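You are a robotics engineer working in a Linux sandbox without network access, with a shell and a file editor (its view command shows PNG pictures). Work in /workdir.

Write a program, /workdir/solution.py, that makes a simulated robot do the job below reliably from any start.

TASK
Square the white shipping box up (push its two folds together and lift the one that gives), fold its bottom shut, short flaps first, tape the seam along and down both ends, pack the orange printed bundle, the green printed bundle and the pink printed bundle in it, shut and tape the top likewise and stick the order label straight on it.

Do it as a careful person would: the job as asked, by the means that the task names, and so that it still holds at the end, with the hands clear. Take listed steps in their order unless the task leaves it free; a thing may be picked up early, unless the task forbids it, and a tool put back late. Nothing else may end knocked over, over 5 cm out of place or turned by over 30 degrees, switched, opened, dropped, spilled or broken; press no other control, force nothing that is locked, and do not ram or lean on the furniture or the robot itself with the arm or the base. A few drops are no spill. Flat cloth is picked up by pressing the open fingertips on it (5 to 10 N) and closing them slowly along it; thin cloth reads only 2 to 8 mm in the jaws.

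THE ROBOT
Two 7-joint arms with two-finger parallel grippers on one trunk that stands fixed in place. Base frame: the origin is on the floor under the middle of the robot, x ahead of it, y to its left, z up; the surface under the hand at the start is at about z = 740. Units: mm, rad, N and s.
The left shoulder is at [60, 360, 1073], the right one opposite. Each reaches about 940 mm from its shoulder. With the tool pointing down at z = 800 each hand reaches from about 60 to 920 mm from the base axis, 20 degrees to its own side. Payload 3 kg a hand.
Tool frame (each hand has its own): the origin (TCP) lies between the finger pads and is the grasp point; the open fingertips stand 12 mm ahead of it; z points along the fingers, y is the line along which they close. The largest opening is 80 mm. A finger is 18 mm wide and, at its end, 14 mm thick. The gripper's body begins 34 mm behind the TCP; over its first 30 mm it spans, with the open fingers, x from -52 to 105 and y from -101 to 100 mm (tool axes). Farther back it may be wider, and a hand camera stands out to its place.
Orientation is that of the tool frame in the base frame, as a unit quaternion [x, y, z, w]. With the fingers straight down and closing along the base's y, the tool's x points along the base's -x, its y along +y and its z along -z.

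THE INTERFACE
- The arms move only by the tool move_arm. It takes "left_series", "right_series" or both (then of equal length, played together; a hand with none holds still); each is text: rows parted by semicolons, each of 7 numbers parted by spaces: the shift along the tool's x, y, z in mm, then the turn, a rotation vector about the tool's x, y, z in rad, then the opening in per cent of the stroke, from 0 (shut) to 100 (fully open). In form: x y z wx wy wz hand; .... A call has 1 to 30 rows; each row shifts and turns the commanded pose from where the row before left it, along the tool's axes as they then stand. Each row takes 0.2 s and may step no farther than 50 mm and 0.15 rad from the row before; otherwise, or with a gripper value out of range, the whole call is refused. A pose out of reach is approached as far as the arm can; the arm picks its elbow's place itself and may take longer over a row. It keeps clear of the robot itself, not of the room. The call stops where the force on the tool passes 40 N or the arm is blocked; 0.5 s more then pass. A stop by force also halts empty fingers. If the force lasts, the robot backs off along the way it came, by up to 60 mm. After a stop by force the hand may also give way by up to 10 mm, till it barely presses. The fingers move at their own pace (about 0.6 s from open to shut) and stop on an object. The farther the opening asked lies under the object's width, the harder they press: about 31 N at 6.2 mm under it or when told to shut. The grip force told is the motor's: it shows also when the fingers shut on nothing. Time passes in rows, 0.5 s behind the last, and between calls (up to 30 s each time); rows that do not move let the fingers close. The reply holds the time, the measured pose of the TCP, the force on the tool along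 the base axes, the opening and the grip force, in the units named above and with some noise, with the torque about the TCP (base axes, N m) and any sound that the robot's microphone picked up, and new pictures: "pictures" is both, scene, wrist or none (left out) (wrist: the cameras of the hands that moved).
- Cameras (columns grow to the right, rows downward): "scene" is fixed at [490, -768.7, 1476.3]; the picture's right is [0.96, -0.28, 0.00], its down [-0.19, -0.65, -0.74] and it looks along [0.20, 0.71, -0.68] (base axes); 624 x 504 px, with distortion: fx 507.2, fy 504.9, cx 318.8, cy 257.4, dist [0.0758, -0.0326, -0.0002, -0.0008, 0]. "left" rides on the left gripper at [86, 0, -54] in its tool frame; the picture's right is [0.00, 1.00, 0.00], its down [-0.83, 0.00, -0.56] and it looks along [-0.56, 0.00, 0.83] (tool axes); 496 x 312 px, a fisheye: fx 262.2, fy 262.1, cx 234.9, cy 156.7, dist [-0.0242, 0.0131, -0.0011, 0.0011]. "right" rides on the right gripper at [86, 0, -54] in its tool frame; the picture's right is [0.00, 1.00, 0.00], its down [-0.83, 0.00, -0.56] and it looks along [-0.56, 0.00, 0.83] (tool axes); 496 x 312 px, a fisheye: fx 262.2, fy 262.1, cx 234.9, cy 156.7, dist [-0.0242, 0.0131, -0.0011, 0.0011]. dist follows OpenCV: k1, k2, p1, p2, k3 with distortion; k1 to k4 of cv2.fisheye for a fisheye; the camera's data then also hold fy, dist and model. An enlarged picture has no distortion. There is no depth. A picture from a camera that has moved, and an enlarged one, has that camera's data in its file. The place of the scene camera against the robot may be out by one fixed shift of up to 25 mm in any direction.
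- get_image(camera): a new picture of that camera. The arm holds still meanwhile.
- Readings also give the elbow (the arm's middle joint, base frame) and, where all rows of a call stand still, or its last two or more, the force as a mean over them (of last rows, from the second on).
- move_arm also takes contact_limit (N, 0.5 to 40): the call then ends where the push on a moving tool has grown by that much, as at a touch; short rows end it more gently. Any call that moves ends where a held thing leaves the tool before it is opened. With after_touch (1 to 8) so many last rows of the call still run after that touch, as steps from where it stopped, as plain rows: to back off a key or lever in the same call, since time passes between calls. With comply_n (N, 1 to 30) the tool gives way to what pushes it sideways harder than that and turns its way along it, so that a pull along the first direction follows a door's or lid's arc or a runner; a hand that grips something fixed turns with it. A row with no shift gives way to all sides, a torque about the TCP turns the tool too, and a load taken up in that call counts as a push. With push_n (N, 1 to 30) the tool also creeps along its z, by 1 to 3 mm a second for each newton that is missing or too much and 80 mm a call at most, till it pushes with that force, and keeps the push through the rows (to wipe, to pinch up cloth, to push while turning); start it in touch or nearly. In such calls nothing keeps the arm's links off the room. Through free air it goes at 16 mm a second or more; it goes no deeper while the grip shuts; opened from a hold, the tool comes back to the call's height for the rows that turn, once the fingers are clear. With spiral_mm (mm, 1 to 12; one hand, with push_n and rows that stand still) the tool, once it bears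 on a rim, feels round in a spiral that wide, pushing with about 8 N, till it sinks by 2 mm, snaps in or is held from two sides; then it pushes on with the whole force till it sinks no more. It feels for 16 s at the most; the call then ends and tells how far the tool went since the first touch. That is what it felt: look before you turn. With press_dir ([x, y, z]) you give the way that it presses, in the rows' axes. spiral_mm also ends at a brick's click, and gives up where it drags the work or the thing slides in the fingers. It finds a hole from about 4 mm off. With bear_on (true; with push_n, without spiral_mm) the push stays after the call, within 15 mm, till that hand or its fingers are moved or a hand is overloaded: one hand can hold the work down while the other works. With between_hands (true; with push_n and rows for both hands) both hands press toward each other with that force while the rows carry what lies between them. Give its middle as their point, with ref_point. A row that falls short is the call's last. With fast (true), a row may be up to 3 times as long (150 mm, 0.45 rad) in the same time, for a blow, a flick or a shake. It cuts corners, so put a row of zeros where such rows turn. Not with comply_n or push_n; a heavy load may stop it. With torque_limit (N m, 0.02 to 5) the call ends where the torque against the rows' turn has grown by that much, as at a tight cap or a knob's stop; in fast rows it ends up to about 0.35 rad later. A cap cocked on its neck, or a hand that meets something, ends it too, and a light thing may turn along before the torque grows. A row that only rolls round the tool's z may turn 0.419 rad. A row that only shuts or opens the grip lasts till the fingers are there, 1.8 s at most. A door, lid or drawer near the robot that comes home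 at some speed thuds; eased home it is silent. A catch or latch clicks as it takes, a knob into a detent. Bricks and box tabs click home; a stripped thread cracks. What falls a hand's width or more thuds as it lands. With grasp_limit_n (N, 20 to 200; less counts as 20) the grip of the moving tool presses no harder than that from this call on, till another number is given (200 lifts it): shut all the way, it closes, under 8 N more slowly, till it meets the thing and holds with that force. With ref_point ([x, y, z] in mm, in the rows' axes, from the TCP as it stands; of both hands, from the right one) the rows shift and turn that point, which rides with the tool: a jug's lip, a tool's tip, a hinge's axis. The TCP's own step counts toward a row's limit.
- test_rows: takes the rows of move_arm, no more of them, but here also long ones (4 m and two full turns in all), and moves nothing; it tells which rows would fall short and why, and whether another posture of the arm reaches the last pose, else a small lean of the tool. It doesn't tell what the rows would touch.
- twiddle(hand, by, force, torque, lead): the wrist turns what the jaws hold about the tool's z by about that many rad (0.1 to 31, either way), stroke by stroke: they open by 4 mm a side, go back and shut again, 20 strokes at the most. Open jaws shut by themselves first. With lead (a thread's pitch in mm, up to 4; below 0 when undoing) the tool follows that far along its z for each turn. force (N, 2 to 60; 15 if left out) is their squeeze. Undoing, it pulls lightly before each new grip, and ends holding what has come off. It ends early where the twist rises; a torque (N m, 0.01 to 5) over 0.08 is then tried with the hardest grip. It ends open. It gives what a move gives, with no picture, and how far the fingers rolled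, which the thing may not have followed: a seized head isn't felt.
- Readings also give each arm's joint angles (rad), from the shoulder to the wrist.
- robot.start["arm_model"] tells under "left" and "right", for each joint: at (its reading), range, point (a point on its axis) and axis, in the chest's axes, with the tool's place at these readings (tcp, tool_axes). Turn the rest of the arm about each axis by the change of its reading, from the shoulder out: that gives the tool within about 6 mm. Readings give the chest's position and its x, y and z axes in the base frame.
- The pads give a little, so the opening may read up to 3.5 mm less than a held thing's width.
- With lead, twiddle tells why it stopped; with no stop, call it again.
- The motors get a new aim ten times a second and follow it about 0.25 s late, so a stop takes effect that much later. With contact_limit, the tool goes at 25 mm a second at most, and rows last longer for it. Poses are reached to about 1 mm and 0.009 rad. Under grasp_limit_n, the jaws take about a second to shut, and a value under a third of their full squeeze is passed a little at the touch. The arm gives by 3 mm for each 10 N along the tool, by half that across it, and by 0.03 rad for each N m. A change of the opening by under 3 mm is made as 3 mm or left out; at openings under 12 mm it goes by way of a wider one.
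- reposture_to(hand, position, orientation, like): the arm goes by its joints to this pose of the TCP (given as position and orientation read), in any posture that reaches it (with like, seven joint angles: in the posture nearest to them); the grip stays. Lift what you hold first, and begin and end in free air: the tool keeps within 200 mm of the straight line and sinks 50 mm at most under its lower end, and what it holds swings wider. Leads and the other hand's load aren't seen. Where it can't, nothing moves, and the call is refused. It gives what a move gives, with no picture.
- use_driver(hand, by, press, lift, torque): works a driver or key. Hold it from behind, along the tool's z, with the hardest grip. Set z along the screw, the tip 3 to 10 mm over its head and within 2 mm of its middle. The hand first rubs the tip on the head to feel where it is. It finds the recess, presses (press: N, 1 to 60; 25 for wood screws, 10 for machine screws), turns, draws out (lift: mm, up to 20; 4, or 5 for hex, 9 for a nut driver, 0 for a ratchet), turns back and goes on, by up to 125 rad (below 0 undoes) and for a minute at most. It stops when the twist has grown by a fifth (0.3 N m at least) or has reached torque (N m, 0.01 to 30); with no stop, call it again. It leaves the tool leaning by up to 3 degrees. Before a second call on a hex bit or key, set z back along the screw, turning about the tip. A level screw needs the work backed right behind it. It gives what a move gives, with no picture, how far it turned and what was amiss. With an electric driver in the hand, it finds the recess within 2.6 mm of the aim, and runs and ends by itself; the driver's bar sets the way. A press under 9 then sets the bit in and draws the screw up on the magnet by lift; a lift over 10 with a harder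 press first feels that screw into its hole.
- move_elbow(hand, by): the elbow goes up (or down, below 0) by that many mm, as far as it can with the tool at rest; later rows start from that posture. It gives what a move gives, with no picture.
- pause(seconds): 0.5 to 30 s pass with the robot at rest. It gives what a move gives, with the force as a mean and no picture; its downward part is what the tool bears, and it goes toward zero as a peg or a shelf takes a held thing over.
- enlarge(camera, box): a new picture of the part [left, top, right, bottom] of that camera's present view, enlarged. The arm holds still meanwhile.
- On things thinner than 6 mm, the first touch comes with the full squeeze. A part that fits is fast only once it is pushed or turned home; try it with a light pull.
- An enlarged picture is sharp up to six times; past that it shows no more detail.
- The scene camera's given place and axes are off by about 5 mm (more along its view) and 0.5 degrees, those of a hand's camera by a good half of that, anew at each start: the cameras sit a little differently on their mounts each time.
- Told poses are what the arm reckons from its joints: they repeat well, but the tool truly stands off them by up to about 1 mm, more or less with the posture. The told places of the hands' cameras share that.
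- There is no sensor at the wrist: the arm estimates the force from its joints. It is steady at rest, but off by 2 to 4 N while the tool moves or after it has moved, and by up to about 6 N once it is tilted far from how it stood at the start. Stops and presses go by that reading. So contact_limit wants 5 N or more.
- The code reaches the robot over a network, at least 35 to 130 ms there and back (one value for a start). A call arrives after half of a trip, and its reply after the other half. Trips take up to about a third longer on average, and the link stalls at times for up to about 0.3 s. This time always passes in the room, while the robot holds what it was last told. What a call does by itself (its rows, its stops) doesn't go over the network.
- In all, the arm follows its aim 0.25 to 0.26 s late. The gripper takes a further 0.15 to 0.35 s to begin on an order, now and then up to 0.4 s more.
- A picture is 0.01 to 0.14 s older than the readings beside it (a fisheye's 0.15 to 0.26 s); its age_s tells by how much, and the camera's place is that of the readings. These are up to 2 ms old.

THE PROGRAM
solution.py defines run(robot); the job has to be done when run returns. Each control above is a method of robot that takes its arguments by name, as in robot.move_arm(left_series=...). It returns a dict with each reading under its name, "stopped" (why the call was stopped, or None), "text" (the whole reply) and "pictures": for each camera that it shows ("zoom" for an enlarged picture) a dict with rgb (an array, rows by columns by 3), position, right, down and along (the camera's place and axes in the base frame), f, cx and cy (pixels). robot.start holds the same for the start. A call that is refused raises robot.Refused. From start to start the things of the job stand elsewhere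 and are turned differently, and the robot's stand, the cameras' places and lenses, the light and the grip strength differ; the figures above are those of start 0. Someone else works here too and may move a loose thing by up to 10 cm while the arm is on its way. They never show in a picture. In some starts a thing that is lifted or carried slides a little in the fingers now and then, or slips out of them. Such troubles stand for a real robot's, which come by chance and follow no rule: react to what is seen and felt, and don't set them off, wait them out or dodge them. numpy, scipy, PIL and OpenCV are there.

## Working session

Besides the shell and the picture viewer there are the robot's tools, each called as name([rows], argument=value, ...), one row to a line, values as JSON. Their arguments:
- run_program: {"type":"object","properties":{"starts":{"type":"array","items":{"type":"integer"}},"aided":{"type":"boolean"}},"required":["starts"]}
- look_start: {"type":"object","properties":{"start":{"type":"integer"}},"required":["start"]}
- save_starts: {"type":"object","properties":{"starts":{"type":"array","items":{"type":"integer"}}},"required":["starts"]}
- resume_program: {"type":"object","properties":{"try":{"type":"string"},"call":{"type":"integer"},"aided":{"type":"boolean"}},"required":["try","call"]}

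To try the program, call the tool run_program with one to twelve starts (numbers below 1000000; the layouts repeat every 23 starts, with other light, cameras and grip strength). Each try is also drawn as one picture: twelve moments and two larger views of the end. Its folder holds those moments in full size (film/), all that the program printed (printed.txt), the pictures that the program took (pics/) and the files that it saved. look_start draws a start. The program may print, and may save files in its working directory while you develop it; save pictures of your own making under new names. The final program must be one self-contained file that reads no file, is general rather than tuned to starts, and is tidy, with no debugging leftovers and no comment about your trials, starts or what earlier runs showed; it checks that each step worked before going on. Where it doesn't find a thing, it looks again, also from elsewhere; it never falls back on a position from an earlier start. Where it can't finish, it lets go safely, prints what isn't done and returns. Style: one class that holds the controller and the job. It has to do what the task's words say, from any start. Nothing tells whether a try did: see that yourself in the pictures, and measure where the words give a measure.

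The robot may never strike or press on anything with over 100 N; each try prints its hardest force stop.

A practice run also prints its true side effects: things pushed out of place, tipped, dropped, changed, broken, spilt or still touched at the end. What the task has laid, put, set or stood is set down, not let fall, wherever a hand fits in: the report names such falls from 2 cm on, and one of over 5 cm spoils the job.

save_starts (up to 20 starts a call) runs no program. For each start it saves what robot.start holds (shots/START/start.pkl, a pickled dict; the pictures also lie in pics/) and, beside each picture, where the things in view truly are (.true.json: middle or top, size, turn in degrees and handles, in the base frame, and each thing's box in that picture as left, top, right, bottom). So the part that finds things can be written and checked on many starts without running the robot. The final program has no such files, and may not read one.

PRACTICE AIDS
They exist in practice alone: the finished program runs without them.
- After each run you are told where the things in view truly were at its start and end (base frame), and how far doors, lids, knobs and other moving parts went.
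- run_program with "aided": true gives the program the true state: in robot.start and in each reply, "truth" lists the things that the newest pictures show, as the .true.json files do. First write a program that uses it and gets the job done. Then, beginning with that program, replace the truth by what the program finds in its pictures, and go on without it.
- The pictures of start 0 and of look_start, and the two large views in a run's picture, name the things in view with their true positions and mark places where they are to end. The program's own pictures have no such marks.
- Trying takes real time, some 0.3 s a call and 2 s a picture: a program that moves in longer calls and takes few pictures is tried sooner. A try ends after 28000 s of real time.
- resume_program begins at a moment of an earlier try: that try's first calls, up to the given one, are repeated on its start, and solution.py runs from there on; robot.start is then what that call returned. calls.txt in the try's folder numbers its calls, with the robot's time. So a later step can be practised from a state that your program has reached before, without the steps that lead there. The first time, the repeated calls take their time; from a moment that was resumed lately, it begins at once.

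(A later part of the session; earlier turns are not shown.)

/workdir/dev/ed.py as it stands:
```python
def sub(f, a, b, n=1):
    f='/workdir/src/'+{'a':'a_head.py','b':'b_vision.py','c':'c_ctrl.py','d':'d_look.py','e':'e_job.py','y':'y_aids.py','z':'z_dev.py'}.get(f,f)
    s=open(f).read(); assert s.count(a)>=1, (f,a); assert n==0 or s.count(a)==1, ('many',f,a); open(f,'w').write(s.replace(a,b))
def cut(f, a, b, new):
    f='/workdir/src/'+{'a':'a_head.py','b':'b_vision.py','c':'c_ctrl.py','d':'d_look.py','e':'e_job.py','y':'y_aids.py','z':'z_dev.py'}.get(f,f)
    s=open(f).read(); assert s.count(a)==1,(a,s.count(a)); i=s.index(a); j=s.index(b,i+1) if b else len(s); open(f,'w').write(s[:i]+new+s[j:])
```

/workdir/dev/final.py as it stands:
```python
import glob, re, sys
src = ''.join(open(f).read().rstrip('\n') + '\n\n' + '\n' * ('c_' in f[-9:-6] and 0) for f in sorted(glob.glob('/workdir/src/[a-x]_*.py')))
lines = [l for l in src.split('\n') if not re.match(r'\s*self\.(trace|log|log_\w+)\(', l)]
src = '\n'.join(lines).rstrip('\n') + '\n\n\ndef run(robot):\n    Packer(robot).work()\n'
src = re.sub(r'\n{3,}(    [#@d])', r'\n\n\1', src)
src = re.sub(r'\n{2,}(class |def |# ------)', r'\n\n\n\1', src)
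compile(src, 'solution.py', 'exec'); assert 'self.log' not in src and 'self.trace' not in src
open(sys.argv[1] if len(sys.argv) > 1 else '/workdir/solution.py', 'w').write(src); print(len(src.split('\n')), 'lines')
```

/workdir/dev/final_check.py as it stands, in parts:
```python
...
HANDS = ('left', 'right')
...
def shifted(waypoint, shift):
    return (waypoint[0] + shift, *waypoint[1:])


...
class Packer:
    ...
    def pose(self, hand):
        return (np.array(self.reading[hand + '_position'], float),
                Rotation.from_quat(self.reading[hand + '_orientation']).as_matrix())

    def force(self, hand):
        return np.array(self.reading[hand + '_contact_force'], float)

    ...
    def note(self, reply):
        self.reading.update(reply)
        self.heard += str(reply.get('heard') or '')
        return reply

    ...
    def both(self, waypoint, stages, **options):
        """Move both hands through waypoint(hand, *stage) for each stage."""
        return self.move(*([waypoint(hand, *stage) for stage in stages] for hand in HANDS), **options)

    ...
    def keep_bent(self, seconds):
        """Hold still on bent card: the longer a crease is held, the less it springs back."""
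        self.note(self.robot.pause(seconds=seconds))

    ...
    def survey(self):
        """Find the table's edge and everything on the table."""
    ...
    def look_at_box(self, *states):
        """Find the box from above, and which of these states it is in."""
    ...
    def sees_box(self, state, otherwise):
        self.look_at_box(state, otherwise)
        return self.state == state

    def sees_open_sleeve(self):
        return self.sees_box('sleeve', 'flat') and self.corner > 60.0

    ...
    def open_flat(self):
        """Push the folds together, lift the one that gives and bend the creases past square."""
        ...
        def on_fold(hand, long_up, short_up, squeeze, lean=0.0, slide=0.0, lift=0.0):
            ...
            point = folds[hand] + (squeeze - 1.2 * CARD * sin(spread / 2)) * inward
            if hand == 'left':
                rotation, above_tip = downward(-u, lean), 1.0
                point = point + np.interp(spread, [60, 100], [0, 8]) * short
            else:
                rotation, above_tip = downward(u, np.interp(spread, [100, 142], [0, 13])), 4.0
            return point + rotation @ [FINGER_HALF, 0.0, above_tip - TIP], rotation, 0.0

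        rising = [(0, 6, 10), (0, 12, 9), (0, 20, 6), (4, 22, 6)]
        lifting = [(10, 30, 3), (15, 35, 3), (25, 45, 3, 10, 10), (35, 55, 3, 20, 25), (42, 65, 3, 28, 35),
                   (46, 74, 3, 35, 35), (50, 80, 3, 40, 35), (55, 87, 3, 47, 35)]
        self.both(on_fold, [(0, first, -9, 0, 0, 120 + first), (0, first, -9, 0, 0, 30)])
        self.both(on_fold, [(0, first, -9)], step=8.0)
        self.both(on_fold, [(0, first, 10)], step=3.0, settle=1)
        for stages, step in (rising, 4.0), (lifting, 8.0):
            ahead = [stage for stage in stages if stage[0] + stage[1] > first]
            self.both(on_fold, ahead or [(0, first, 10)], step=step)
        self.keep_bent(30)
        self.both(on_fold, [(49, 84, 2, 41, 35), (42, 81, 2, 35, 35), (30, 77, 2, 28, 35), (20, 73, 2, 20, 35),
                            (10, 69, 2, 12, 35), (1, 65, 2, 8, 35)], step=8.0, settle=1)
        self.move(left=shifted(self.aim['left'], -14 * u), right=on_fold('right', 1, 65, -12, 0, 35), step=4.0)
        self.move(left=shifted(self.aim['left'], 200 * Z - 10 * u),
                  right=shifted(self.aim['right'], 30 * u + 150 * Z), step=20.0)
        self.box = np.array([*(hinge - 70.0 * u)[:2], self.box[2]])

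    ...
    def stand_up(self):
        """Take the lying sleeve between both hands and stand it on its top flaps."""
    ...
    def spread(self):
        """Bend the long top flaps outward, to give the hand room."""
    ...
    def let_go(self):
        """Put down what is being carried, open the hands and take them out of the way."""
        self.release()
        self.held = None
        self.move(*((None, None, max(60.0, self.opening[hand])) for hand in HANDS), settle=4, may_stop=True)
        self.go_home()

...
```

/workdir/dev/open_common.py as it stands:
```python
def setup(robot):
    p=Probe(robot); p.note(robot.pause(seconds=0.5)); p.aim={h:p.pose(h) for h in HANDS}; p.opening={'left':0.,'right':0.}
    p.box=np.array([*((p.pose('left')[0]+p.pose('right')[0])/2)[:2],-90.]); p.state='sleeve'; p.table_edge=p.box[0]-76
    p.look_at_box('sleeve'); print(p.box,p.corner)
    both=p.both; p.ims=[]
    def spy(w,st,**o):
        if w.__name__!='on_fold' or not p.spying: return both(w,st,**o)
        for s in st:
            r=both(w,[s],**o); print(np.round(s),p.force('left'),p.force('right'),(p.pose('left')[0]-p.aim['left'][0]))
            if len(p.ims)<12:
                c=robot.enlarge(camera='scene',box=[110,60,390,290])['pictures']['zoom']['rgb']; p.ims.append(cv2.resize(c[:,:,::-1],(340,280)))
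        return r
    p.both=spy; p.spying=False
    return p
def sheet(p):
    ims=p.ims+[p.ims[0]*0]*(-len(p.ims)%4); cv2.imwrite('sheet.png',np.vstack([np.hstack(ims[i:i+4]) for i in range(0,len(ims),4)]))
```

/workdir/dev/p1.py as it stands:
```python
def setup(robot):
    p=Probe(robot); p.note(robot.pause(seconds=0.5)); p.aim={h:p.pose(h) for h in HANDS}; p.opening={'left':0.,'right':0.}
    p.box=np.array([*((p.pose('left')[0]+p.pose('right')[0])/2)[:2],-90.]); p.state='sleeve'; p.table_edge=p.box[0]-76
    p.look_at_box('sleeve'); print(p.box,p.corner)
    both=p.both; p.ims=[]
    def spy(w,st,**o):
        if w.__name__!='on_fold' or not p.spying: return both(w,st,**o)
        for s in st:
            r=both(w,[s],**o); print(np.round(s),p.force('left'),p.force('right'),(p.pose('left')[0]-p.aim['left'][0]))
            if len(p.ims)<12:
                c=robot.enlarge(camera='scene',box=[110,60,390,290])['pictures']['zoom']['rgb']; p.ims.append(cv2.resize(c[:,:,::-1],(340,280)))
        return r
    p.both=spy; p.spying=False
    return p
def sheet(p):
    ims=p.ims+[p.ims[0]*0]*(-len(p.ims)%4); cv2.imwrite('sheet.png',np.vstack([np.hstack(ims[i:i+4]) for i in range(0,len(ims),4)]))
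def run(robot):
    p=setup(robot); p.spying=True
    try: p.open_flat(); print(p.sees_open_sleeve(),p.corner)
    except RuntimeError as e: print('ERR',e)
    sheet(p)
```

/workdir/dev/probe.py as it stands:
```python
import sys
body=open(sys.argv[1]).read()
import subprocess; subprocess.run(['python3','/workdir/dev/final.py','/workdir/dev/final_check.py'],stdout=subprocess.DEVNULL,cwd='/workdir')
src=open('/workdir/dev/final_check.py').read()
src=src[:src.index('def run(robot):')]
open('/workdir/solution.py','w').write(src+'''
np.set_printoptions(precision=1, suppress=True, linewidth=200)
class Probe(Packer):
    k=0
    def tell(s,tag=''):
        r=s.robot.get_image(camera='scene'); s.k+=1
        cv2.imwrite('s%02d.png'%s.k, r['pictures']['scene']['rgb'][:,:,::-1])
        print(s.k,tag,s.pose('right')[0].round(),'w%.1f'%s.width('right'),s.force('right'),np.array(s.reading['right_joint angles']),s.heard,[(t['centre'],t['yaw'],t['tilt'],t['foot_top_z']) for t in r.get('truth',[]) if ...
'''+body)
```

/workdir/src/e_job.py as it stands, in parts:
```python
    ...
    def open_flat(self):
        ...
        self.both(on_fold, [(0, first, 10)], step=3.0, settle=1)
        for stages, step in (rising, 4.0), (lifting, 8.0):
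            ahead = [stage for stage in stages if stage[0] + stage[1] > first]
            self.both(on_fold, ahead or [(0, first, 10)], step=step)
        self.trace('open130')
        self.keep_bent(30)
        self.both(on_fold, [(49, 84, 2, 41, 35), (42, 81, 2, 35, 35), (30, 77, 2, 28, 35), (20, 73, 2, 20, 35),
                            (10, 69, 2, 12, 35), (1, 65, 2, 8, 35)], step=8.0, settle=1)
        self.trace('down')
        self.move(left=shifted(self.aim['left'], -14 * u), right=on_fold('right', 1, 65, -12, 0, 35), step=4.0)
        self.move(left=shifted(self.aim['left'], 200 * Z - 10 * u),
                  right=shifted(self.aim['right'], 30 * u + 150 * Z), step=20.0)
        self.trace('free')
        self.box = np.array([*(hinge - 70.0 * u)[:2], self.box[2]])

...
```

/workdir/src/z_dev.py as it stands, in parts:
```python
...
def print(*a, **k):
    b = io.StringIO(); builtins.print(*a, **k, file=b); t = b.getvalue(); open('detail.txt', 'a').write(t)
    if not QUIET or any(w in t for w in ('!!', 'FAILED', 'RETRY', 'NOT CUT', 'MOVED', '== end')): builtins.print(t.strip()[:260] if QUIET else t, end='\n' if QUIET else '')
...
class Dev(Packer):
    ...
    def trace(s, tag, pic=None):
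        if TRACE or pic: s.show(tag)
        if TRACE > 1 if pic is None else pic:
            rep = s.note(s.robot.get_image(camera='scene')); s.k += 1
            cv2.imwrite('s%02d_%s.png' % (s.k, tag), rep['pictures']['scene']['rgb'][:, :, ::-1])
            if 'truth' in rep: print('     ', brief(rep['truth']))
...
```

```bash
cd /workdir/dev; python3 - <<'E'
import cv2,glob,numpy as np
f=sorted(glob.glob('/workdir/runs/147_start248/film/*.png'))
ims=[cv2.resize(cv2.imread(f[i])[40:340,60:420],None,fx=1.2,fy=1.2) for i in (4,6,7,8,9,10)]
for im,i in zip(ims,(4,6,7,8,9,10)): cv2.putText(im,f[i].split('/')[-1],(4,16),0,.6,(0,255,255),2)
cv2.imwrite('/workdir/pics/m.png',np.vstack([np.hstack(ims[:3]),np.hstack(ims[3:])]))
E
(cat open_common.py; cat <<'E'
def run(robot):
    p=Probe(robot); p.note(robot.pause(seconds=0.5)); print(p.pose('left')[0],p.pose('right')[0],p.force('left'),p.force('right'))
E
) > p1.py; python3 probe.py p1.py
```

```text
(no output)
```

View /workdir/pics/m.png

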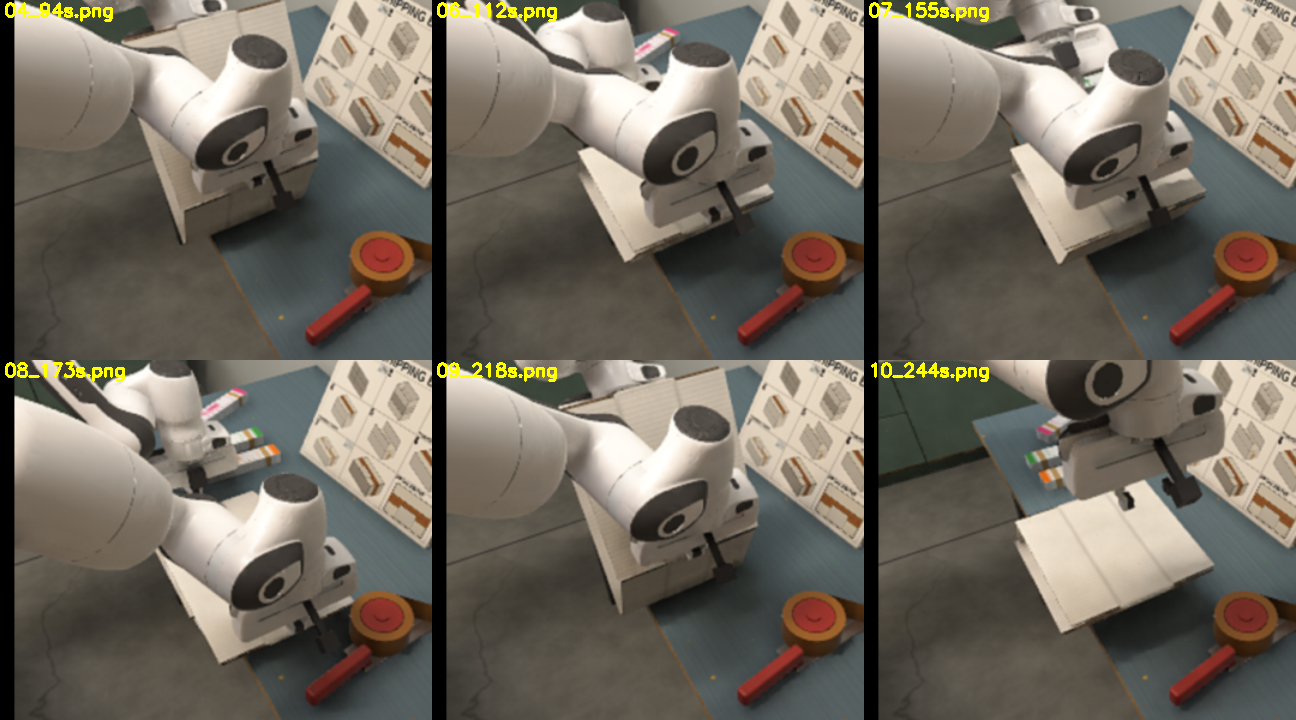

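```bash
cd /workdir/dev; mkdir -p ../src_bak_146; cp ../src/* ../src_bak_146/; cat > tmp_e.py <<'E'
from ed import *
cut('e',"        self.both(on_fold, [(0, first, -9, 0, 0, 120 + first)","        self.trace('down')",'''        lowering = [(49, 84, 2, 41, 35), (42, 81, 2, 35, 35), (30, 77, 2, 28, 35), (20, 73, 2, 20, 35),
                    (10, 69, 2, 12, 35), (1, 65, 2, 8, 35)]
        self.both(on_fold, [(0, first, -9, 0, 0, 120 + first), (0, first, -9, 0, 0, 30)])
        self.both(on_fold, [(0, first, -9)], step=8.0)
        if first < 40.0:
            self.both(on_fold, [(0, first, 10)], step=3.0, settle=1)
            for stages, step in (rising, 4.0), (lifting, 8.0):
                ahead = [stage for stage in stages if stage[0] + stage[1] > first]
                self.both(on_fold, ahead or [(0, first, 10)], step=step)
        else:
            # Creases that have been bent push too weakly against the fingers to be lifted before they are spread.
            self.both(on_fold, [(0, first, 2), (0, 65, 2, 8)], step=3.0)
            self.both(on_fold, lowering[::-1] + lifting[-1:], step=8.0)
        self.trace('open130')
        self.keep_bent(30)
        self.both(on_fold, lowering, step=8.0, settle=1)
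''')
E
python3 tmp_e.py
(cat open_common.py; cat <<'E'
def run(robot):
    p=setup(robot); kb=p.keep_bent
    def short(t): kb(0.5); print('   held',p.force('left'),p.force('right'),end=' ')
    p.keep_bent=short
    for dc,du in (0,0),(1.5,0),(-1.5,0),(0,3),(0,-3),(3,2),(-3,-2),(3,-3):
        p.corner+=dc; p.box[1]+=du
        try: p.open_flat()
        except RuntimeError as e: print('ERR',str(e)[:70]); p.let_go()
        p.sees_open_sleeve(); print(dc,du,'->',p.box,p.corner)
E
) > p1.py; python3 probe.py p1.py
```

```text
(no output)
```

resume_program(try="147_start248", call=35)

```text
start 248: the program ran to its end; ended at 307 s after 91 calls; force stops 5, the hardest at 45 N; side effects: none; picture: runs/150_start248/film.png
truly, at the start (base frame, mm): white shipping box middle [712.0, 105.0, 742.0], turned -87.0 degrees; orange printed bundle middle [764.0, 314.0, 754.0], turned -2.0 degrees; white shipping box inside top [673.0, 103.0, 823.0], turned -87.0 degrees; green printed bundle middle [761.0, 396.0, 754.0], turned -1.0 degrees; pink printed bundle middle [815.0, 539.0, 754.0], turned 26.0 degrees; order label middle [883.0, -445.0, 815.0], turned -112.0 degrees; white shipping box back bottom flap middle [635.0, -60.0, 751.0], turned to 0.0 degrees (shut 90.0, open 0.0); white shipping box right bottom flap middle [642.0, -114.0, 745.0], turned to -0.0 degrees (shut 90.0, open 0.0); white shipping box back wall middle [721.0, -55.0, 751.0], turned to 178.0 degrees (shut 90.0, open 0.0); white shipping box right wall middle [725.0, -110.0, 745.0], turned to 2.0 degrees (shut 90.0, open 0.0); white shipping box left bottom flap middle [627.0, 155.0, 748.0], turned to 0.0 degrees (shut 90.0, open 0.0); white shipping box back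 top flap middle [808.0, -50.0, 751.0], turned to 0.0 degrees (shut 90.0, open 0.0); red tape gun middle [772.0, -263.0, 769.0], turned 11.0 degrees; white shipping box front bottom flap middle [626.0, 100.0, 742.0], turned to 0.0 degrees (shut 90.0, open 0.0); white shipping box left wall middle [709.0, 160.0, 748.0], turned to 2.0 degrees (shut 90.0, open 0.0); white shipping box front top flap middle [798.0, 110.0, 742.0], turned to 0.0 degrees (shut 90.0, open 0.0)
truly, at the end (base frame, mm): orange printed bundle middle [764.0, 314.0, 754.0], turned -2.0 degrees; green printed bundle middle [761.0, 396.0, 754.0], turned -1.0 degrees; pink printed bundle middle [815.0, 539.0, 754.0], turned 26.0 degrees; order label middle [883.0, -445.0, 815.0], turned -112.0 degrees; white shipping box back wall middle [645.0, -253.0, 882.0], turned to 121.6 degrees (shut 90.0, open 0.0); white shipping box back bottom flap middle [559.0, -256.0, 882.0], turned to 0.1 degrees (shut 90.0, open 0.0); white shipping box back top flap middle [731.0, -251.0, 882.0], turned to -0.2 degrees (shut 90.0, open 0.0); white shipping box right wall middle [648.0, -348.0, 811.0], turned to 58.4 degrees (shut 90.0, open 0.0); white shipping box left wall middle [640.0, -75.0, 813.0], turned to 58.4 degrees (shut 90.0, open 0.0); white shipping box right bottom flap middle [565.0, -350.0, 811.0], turned to -0.0 degrees (shut 90.0, open 0.0); white shipping box left top flap middle [723.0, -73.0, 813.0], turned to 0.0 degrees (shut 90.0, open 0.0); white shipping box left bottom flap middle [558.0, -77.0, 813.0], turned to 0.0 degrees (shut 90.0, open 0.0); white shipping box right top flap middle [730.0, -345.0, 811.0], turned to 1.3 degrees (shut 90.0, open 0.0); red tape gun middle [798.0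, -312.0, 769.0], turned 31.0 degrees; white shipping box front top flap middle [729.0, -167.0, 742.0], turned to 0.0 degrees (shut 90.0, open 0.0); white shipping box front bottom flap middle [556.0, -172.0, 742.0], turned to 0.7 degrees (shut 90.0, open 0.0)
truly, parts that move: white shipping box back bottom flap turns from 90 (shut) to 0 (open) degrees: 0 at the start, 0 to 0.1 on the way, 0.1 at the end; white shipping box right bottom flap turns from 90 (shut) to 0 (open) degrees: -0 at the start, -0 to -0 on the way, -0 at the end; white shipping box back wall turns from 90 (shut) to 0 (open) degrees: 178 at the start, 45 to 178 on the way, 121.6 at the end; white shipping box right wall turns from 90 (shut) to 0 (open) degrees: 2 at the start, 2 to 135 on the way, 58.4 at the end; white shipping box left bottom flap turns from 90 (shut) to 0 (open) degrees: 0 at the start, 0 to 0 on the way, 0 at the end; white shipping box back top flap turns from 90 (shut) to 0 (open) degrees: 0 at the start, -0.2 to 0.1 on the way, -0.2 at the end; white shipping box front bottom flap turns from 90 (shut) to 0 (open) degrees: 0 at the start, 0 to 0.9 on the way, 0.7 at the end; white shipping box left wall turns from 90 (shut) to 0 (open) degrees: 2 at the start, 2 to 135.1 on the way, 58.4 at the end
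[652.3  24.9 -89.6] 52.75
ERR stopped in row 8 (right hand): the force on the tool passed its limit 
0 0 -> [636.8 -52.6 -90.5] 74.625
ERR stopped in row 4 (left hand): the force on the tool passed its limit a
1.5 0 -> [636.3 -77.1 -90.5] 91.625
ERR stopped in row 8 (left hand): the force on the tool passed its limit a
-1.5 0 -> [636.3 -78.3 -91.3] 90.875
ERR stopped in row 8 (left hand): the force on the tool passed its limit a
0 3 -> [636.3 -80.8 -89.2] 89.625
ERR stopped in row 8 (left hand): the force on the tool passed its limit a
0 -3 -> [636.8 -69.8 -90.3] 75.75
   held [ 1.3 20.   7.1] [ -0.6 -23.   13.3] 3 2 -> [ 636.6 -127.7  -91. ] 61.625
   held [-0.6 22.4  8.9] [ -2.1 -24.8   3.4] -3 -2 -> [ 639.4 -159.8  -91.2] 62.5
   held [0.6 0.9 2.6] [ 0.1 -1.4  1.7] 3 -3 -> [ 643.8 -209.7  -88.2] 57.75
```

```bash
cd /workdir/dev; cp ../src_bak_146/* ../src/; cat > open_common.py <<'E'
def wall(p):
    T={t['name']:t for t in p.robot.get_image(camera='scene').get('truth',[])}
    if not hasattr(p,'shown'): p.shown=1; print([t for n,t in T.items() if 'wall' in n][:1])
    return [([v for k,v in t.items() if k in('angle','turned_to','turn','joint','open')],np.round(t.get('centre',[0,0,0])[1:])) for n,t in T.items() if 'back wall' in n]
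def setup(robot,state):
    p=Probe(robot); p.note(robot.pause(seconds=0.5)); p.aim={h:p.pose(h) for h in HANDS}; p.opening={'left':0.,'right':0.}
    p.box=np.array([*((p.pose('left')[0]+p.pose('right')[0])/2)[:2],-90.]); p.state=state; p.table_edge=p.box[0]-76
    p.look_at_box(state); print(p.box,p.corner); p.lay_out=lambda:None
    both=p.both; p.spying=False; kb=p.keep_bent
    def spy(w,st,**o):
        if w.__name__!='on_fold' or not p.spying: return both(w,st,**o)
        for s in st:
            r=both(w,[s],**o); print(s,p.force('left'),p.force('right'),wall(p))
        return r
    def held(t): kb(t); p.spying=True
    p.both=spy; p.keep_bent=held
    return p
E
(cat open_common.py; cat <<'E'
def run(robot):
    p=setup(robot,'flat')
    mv=p.move
    def m(*a,**k):
        r=mv(*a,**k)
        if p.spying and k.get('step') in (4.0,20.0): print('move',p.force('left'),p.force('right'),wall(p))
        return r
    p.move=m
    p.open_flat(); p.spying=False; print(p.sees_open_sleeve(),p.corner)
E
) > p1.py; python3 probe.py p1.py
```

```text
(no output)
```

resume_program(try="147_start248", call=21, aided=true)

```text
start 248: the program ran to its end; ended at 111 s after 30 calls; force stops 0; side effects: none; picture: runs/151_start248/film.png
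truly, at the start (base frame, mm): white shipping box middle [712.0, 105.0, 742.0], turned -87.0 degrees; orange printed bundle middle [764.0, 314.0, 754.0], turned -2.0 degrees; white shipping box inside top [673.0, 103.0, 823.0], turned -87.0 degrees; green printed bundle middle [761.0, 396.0, 754.0], turned -1.0 degrees; pink printed bundle middle [815.0, 539.0, 754.0], turned 26.0 degrees; order label middle [883.0, -445.0, 815.0], turned -112.0 degrees; white shipping box back bottom flap middle [635.0, -60.0, 751.0], turned to 0.0 degrees (shut 90.0, open 0.0); white shipping box right bottom flap middle [642.0, -114.0, 745.0], turned to -0.0 degrees (shut 90.0, open 0.0); white shipping box back wall middle [721.0, -55.0, 751.0], turned to 178.0 degrees (shut 90.0, open 0.0); white shipping box right wall middle [725.0, -110.0, 745.0], turned to 2.0 degrees (shut 90.0, open 0.0); white shipping box left bottom flap middle [627.0, 155.0, 748.0], turned to 0.0 degrees (shut 90.0, open 0.0); white shipping box back top flap middle [808.0, -50.0, 751.0], turned to 0.0 degrees (shut 90.0, open 0.0); red tape gun middle [772.0, -263.0, 769.0], turned 11.0 degrees; white shipping box front bottom flap middle [626.0, 100.0, 742.0], turned to 0.0 degrees (shut 90.0, open 0.0); white shipping box left wall middle [709.0, 160.0, 748.0], turned to 2.0 degrees (shut 90.0, open 0.0); white shipping box front top flap middle [798.0, 110.0, 742.0], turned to 0.0 degrees (shut 90.0, open 0.0)
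truly, at the end (base frame, mm): white shipping box middle [656.0, 50.0, 742.0], turned -89.0 degrees; orange printed bundle middle [764.0, 314.0, 754.0], turned -2.0 degrees; green printed bundle middle [761.0, 396.0, 754.0], turned -1.0 degrees; pink printed bundle middle [815.0, 539.0, 754.0], turned 26.0 degrees; order label middle [883.0, -445.0, 815.0], turned -112.0 degrees; white shipping box back wall middle [656.0, 17.0, 902.0], turned to 102.1 degrees (shut 90.0, open 0.0); white shipping box back bottom flap middle [570.0, 16.0, 902.0], turned to 0.0 degrees (shut 90.0, open 0.0); white shipping box back top flap middle [742.0, 18.0, 902.0], turned to 0.0 degrees (shut 90.0, open 0.0); white shipping box right wall middle [657.0, -103.0, 822.0], turned to 77.9 degrees (shut 90.0, open 0.0); white shipping box left wall middle [655.0, 171.0, 822.0], turned to 77.9 degrees (shut 90.0, open 0.0); white shipping box right bottom flap middle [575.0, -104.0, 821.0], turned to -0.0 degrees (shut 90.0, open 0.0); white shipping box left bottom flap middle [572.0, 170.0, 822.0], turned to 0.0 degrees (shut 90.0, open 0.0); white shipping box right top flap middle [739.0, -102.0, 821.0], turned to -0.0 degrees (shut 90.0, open 0.0); white shipping box left top flap middle [737.0, 171.0, 822.0], turned to 0.0 degrees (shut 90.0, open 0.0); red tape gun middle [772.0, -263.0, 769.0], turned 11.0 degrees; white shipping box front bottom flap middle [569.0, 50.0, 742.0], turned to 0.0 degrees (shut 90.0, open 0.0)
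truly, parts that move: white shipping box back bottom flap turns from 90 (shut) to 0 (open) degrees: 0 at the start, 0 to 0 on the way, 0 at the end; white shipping box right bottom flap turns from 90 (shut) to 0 (open) degrees: -0 at the start, -0 to -0 on the way, -0 at the end; white shipping box back wall turns from 90 (shut) to 0 (open) degrees: 178 at the start, 45 to 178 on the way, 102.1 at the end; white shipping box right wall turns from 90 (shut) to 0 (open) degrees: 2 at the start, 2 to 135 on the way, 77.9 at the end; white shipping box left bottom flap turns from 90 (shut) to 0 (open) degrees: 0 at the start, 0 to 0 on the way, 0 at the end; white shipping box back top flap turns from 90 (shut) to 0 (open) degrees: 0 at the start, 0 to 0 on the way, 0 at the end; white shipping box front bottom flap turns from 90 (shut) to 0 (open) degrees: 0 at the start, 0 to 0.1 on the way, 0 at the end; white shipping box left wall turns from 90 (shut) to 0 (open) degrees: 2 at the start, 2 to 135 on the way, 77.9 at the end
[653.7  30.1 -89.5] 0.0
[{'name': 'white shipping box left wall', 'centre': [655.0, 106.0, 1034.0], 'moves': 'turns', 'axis': [-1.0, -0.01, 0.0], 'pivot': [655.0, 91.0, 1113.0], 'now': 132.4, 'shut_open': [90.0, 0.0]}]
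(49, 84, 2, 41, 35) [-0.8  2.7  4.5] [ 0.5 -1.1  1.4] [([], array([   7., 1007.]))]
(42, 81, 2, 35, 35) [0.2 0.1 2.8] [ 0.  -2.1  1.5] [([], array([ 12., 995.]))]
(30, 77, 2, 28, 35) [-0.9  1.4  2.7] [ 0.7 -0.7  1.6] [([], array([ 20., 971.]))]
(20, 73, 2, 20, 35) [-2.   1.8  2.9] [ 0.  -1.5  0.1] [([], array([ 23., 945.]))]
(10, 69, 2, 12, 35) [-0.5 -1.4  3.2] [ 0.1 -0.3  1. ] [([], array([ 31., 904.]))]
(1, 65, 2, 8, 35) [-0.6 -0.3  3. ] [-0.7  0.   1.5] [([], array([ 17., 902.]))]
move [ 0.1 -0.5  2.3] [-0.3  0.2  0.4] [([], array([ 17., 902.]))]
move [1.1 0.1 0.8] [1.3 0.5 0.2] [([], array([ 17., 902.]))]
True 76.25
```

```bash
cd /workdir/dev; cat > p1.py <<'E'
def run(robot):
    p=Probe(robot); p.note(robot.pause(seconds=0.5)); print(p.pose('left')[0],p.pose('right')[0],p.force('left'),p.force('right'))
    ims=[]
    for cam in 'left','right':
        r=robot.get_image(camera=cam); ims.append(r['pictures'][cam]['rgb'][:,:,::-1])
        print([(t['name'][19:],t.get('now'),t.get('pivot')) for t in r['truth'] if 'wall' in t['name']])
    cv2.imwrite('/workdir/pics/m.png' if False else 'sheet.png',np.hstack(ims))
E
python3 probe.py p1.py
```

```text
(no output)
```

resume_program(try="147_start248", call=30, aided=true)

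```text
start 248: the program ran to its end; ended at 103 s after 3 calls; force stops 0; side effects: none; picture: runs/152_start248/film.png
truly, at the start (base frame, mm): white shipping box middle [712.0, 105.0, 742.0], turned -87.0 degrees; orange printed bundle middle [764.0, 314.0, 754.0], turned -2.0 degrees; white shipping box inside top [673.0, 103.0, 823.0], turned -87.0 degrees; green printed bundle middle [761.0, 396.0, 754.0], turned -1.0 degrees; pink printed bundle middle [815.0, 539.0, 754.0], turned 26.0 degrees; order label middle [883.0, -445.0, 815.0], turned -112.0 degrees; white shipping box back bottom flap middle [635.0, -60.0, 751.0], turned to 0.0 degrees (shut 90.0, open 0.0); white shipping box right bottom flap middle [642.0, -114.0, 745.0], turned to -0.0 degrees (shut 90.0, open 0.0); white shipping box back wall middle [721.0, -55.0, 751.0], turned to 178.0 degrees (shut 90.0, open 0.0); white shipping box right wall middle [725.0, -110.0, 745.0], turned to 2.0 degrees (shut 90.0, open 0.0); white shipping box left bottom flap middle [627.0, 155.0, 748.0], turned to 0.0 degrees (shut 90.0, open 0.0); white shipping box back top flap middle [808.0, -50.0, 751.0], turned to 0.0 degrees (shut 90.0, open 0.0); red tape gun middle [772.0, -263.0, 769.0], turned 11.0 degrees; white shipping box front bottom flap middle [626.0, 100.0, 742.0], turned to 0.0 degrees (shut 90.0, open 0.0); white shipping box left wall middle [709.0, 160.0, 748.0], turned to 2.0 degrees (shut 90.0, open 0.0); white shipping box front top flap middle [798.0, 110.0, 742.0], turned to 0.0 degrees (shut 90.0, open 0.0)
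truly, at the end (base frame, mm): white shipping box middle [653.0, 72.0, 742.0], turned -90.0 degrees; orange printed bundle middle [764.0, 314.0, 754.0], turned -2.0 degrees; pink printed bundle middle [815.0, 539.0, 754.0], turned 26.0 degrees; order label middle [883.0, -445.0, 815.0], turned -112.0 degrees; white shipping box left wall middle [653.0, 162.0, 810.0], turned to 54.4 degrees (shut 90.0, open 0.0); white shipping box right wall middle [654.0, -111.0, 808.0], turned to 54.4 degrees (shut 90.0, open 0.0); white shipping box left top flap middle [735.0, 162.0, 810.0], turned to 0.0 degrees (shut 90.0, open 0.0); white shipping box left bottom flap middle [570.0, 162.0, 810.0], turned to 0.0 degrees (shut 90.0, open 0.0); white shipping box back wall middle [653.0, -21.0, 876.0], turned to 125.6 degrees (shut 90.0, open 0.0); white shipping box right top flap middle [736.0, -111.0, 808.0], turned to -0.0 degrees (shut 90.0, open 0.0); white shipping box right bottom flap middle [571.0, -111.0, 808.0], turned to -0.0 degrees (shut 90.0, open 0.0); white shipping box back top flap middle [740.0, -21.0, 876.0], turned to 0.0 degrees (shut 90.0, open 0.0); white shipping box back bottom flap middle [567.0, -21.0, 876.0], turned to 0.0 degrees (shut 90.0, open 0.0); white shipping box front top flap middle [739.0, 72.0, 742.0], turned to 0.1 degrees (shut 90.0, open 0.0); white shipping box front bottom flap middle [567.0, 72.0, 742.0], turned to 0.1 degrees (shut 90.0, open 0.0); red tape gun middle [772.0, -263.0, 769.0], turned 11.0 degrees
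truly, parts that move: white shipping box back bottom flap turns from 90 (shut) to 0 (open) degrees: 0 at the start, 0 to 0 on the way, 0 at the end; white shipping box right bottom flap turns from 90 (shut) to 0 (open) degrees: -0 at the start, -0 to -0 on the way, -0 at the end; white shipping box back wall turns from 90 (shut) to 0 (open) degrees: 178 at the start, 45 to 178 on the way, 125.6 at the end; white shipping box right wall turns from 90 (shut) to 0 (open) degrees: 2 at the start, 2 to 135 on the way, 54.4 at the end; white shipping box left bottom flap turns from 90 (shut) to 0 (open) degrees: 0 at the start, 0 to 0 on the way, 0 at the end; white shipping box back top flap turns from 90 (shut) to 0 (open) degrees: 0 at the start, 0 to 0 on the way, 0 at the end; white shipping box front bottom flap turns from 90 (shut) to 0 (open) degrees: 0 at the start, 0 to 0.1 on the way, 0.1 at the end; white shipping box left wall turns from 90 (shut) to 0 (open) degrees: 2 at the start, 2 to 135 on the way, 54.4 at the end
[653.8 220.5 757.1] [ 654.8 -137.6  897.3] [-1.  -0.3  2.9] [-0.1 -1.   0.9]
[('left wall', 54.4, [653.0, 114.0, 874.0]), ('right wall', 54.4, [654.0, -63.0, 743.0]), ('back wall', 125.6, [654.0, -156.0, 874.0])]
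[('left wall', 54.4, [653.0, 114.0, 874.0]), ('right wall', 54.4, [654.0, -63.0, 743.0]), ('back wall', 125.6, [654.0, -156.0, 874.0])]
```

```bash
cd /workdir/dev; cat > tmp_e.py <<'E'
from ed import *
sub('e',"""        rising = [(0, 6, 10)""",'''        def past_fold(hand, long_up, *stage):
            """On the way down the right fingers reach well past their fold, which would slip under them."""
            deeper = np.interp(long_up, [20, 42], [12, 0]) if hand == 'right' else 0.0
            return shifted(on_fold(hand, long_up, *stage), -deeper * Z)

        rising = [(0, 6, 10)''')
sub('e',"""        self.both(on_fold, [(49, 84, 2, 41, 35), (42, 81, 2, 35, 35), (30, 77, 2, 28, 35), (20, 73, 2, 20, 35),
                            (10, 69, 2, 12, 35), (1, 65, 2, 8, 35)], step=8.0, settle=1)
""","""        self.both(past_fold, [(49, 84, 2, 41, 35), (42, 81, 2, 35, 35), (30, 77, 2, 28, 35), (20, 73, 2, 20, 35),
                              (10, 69, 2, 12, 35), (1, 65, 2, 8, 35)], step=8.0, settle=1)
""")
sub('e',"right=on_fold('right', 1, 65, -12, 0, 35), step=4.0)","right=past_fold('right', 1, 65, -12, 0, 35), step=4.0)")
E
python3 tmp_e.py; cat > p1.py <<'E'
def run(robot):
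    p=Probe(robot); both=p.both
    def spy(w,st,**o):
        r=both(w,st,**o)
        if w.__name__=='past_fold': print('down',p.force('left'),p.force('right'),p.heard,end=' ')
        return r
    p.both=spy; p.survey()
    try:
        p.open_flat(); print(p.sees_open_sleeve(),p.box,p.corner,p.heard,end=' ')
        p.stand_up(); print(p.sees_box('upturned','sleeve'),p.corner)
    except RuntimeError as e: print('ERR',e)
E
python3 probe.py p1.py
```

```text
(no output)
```

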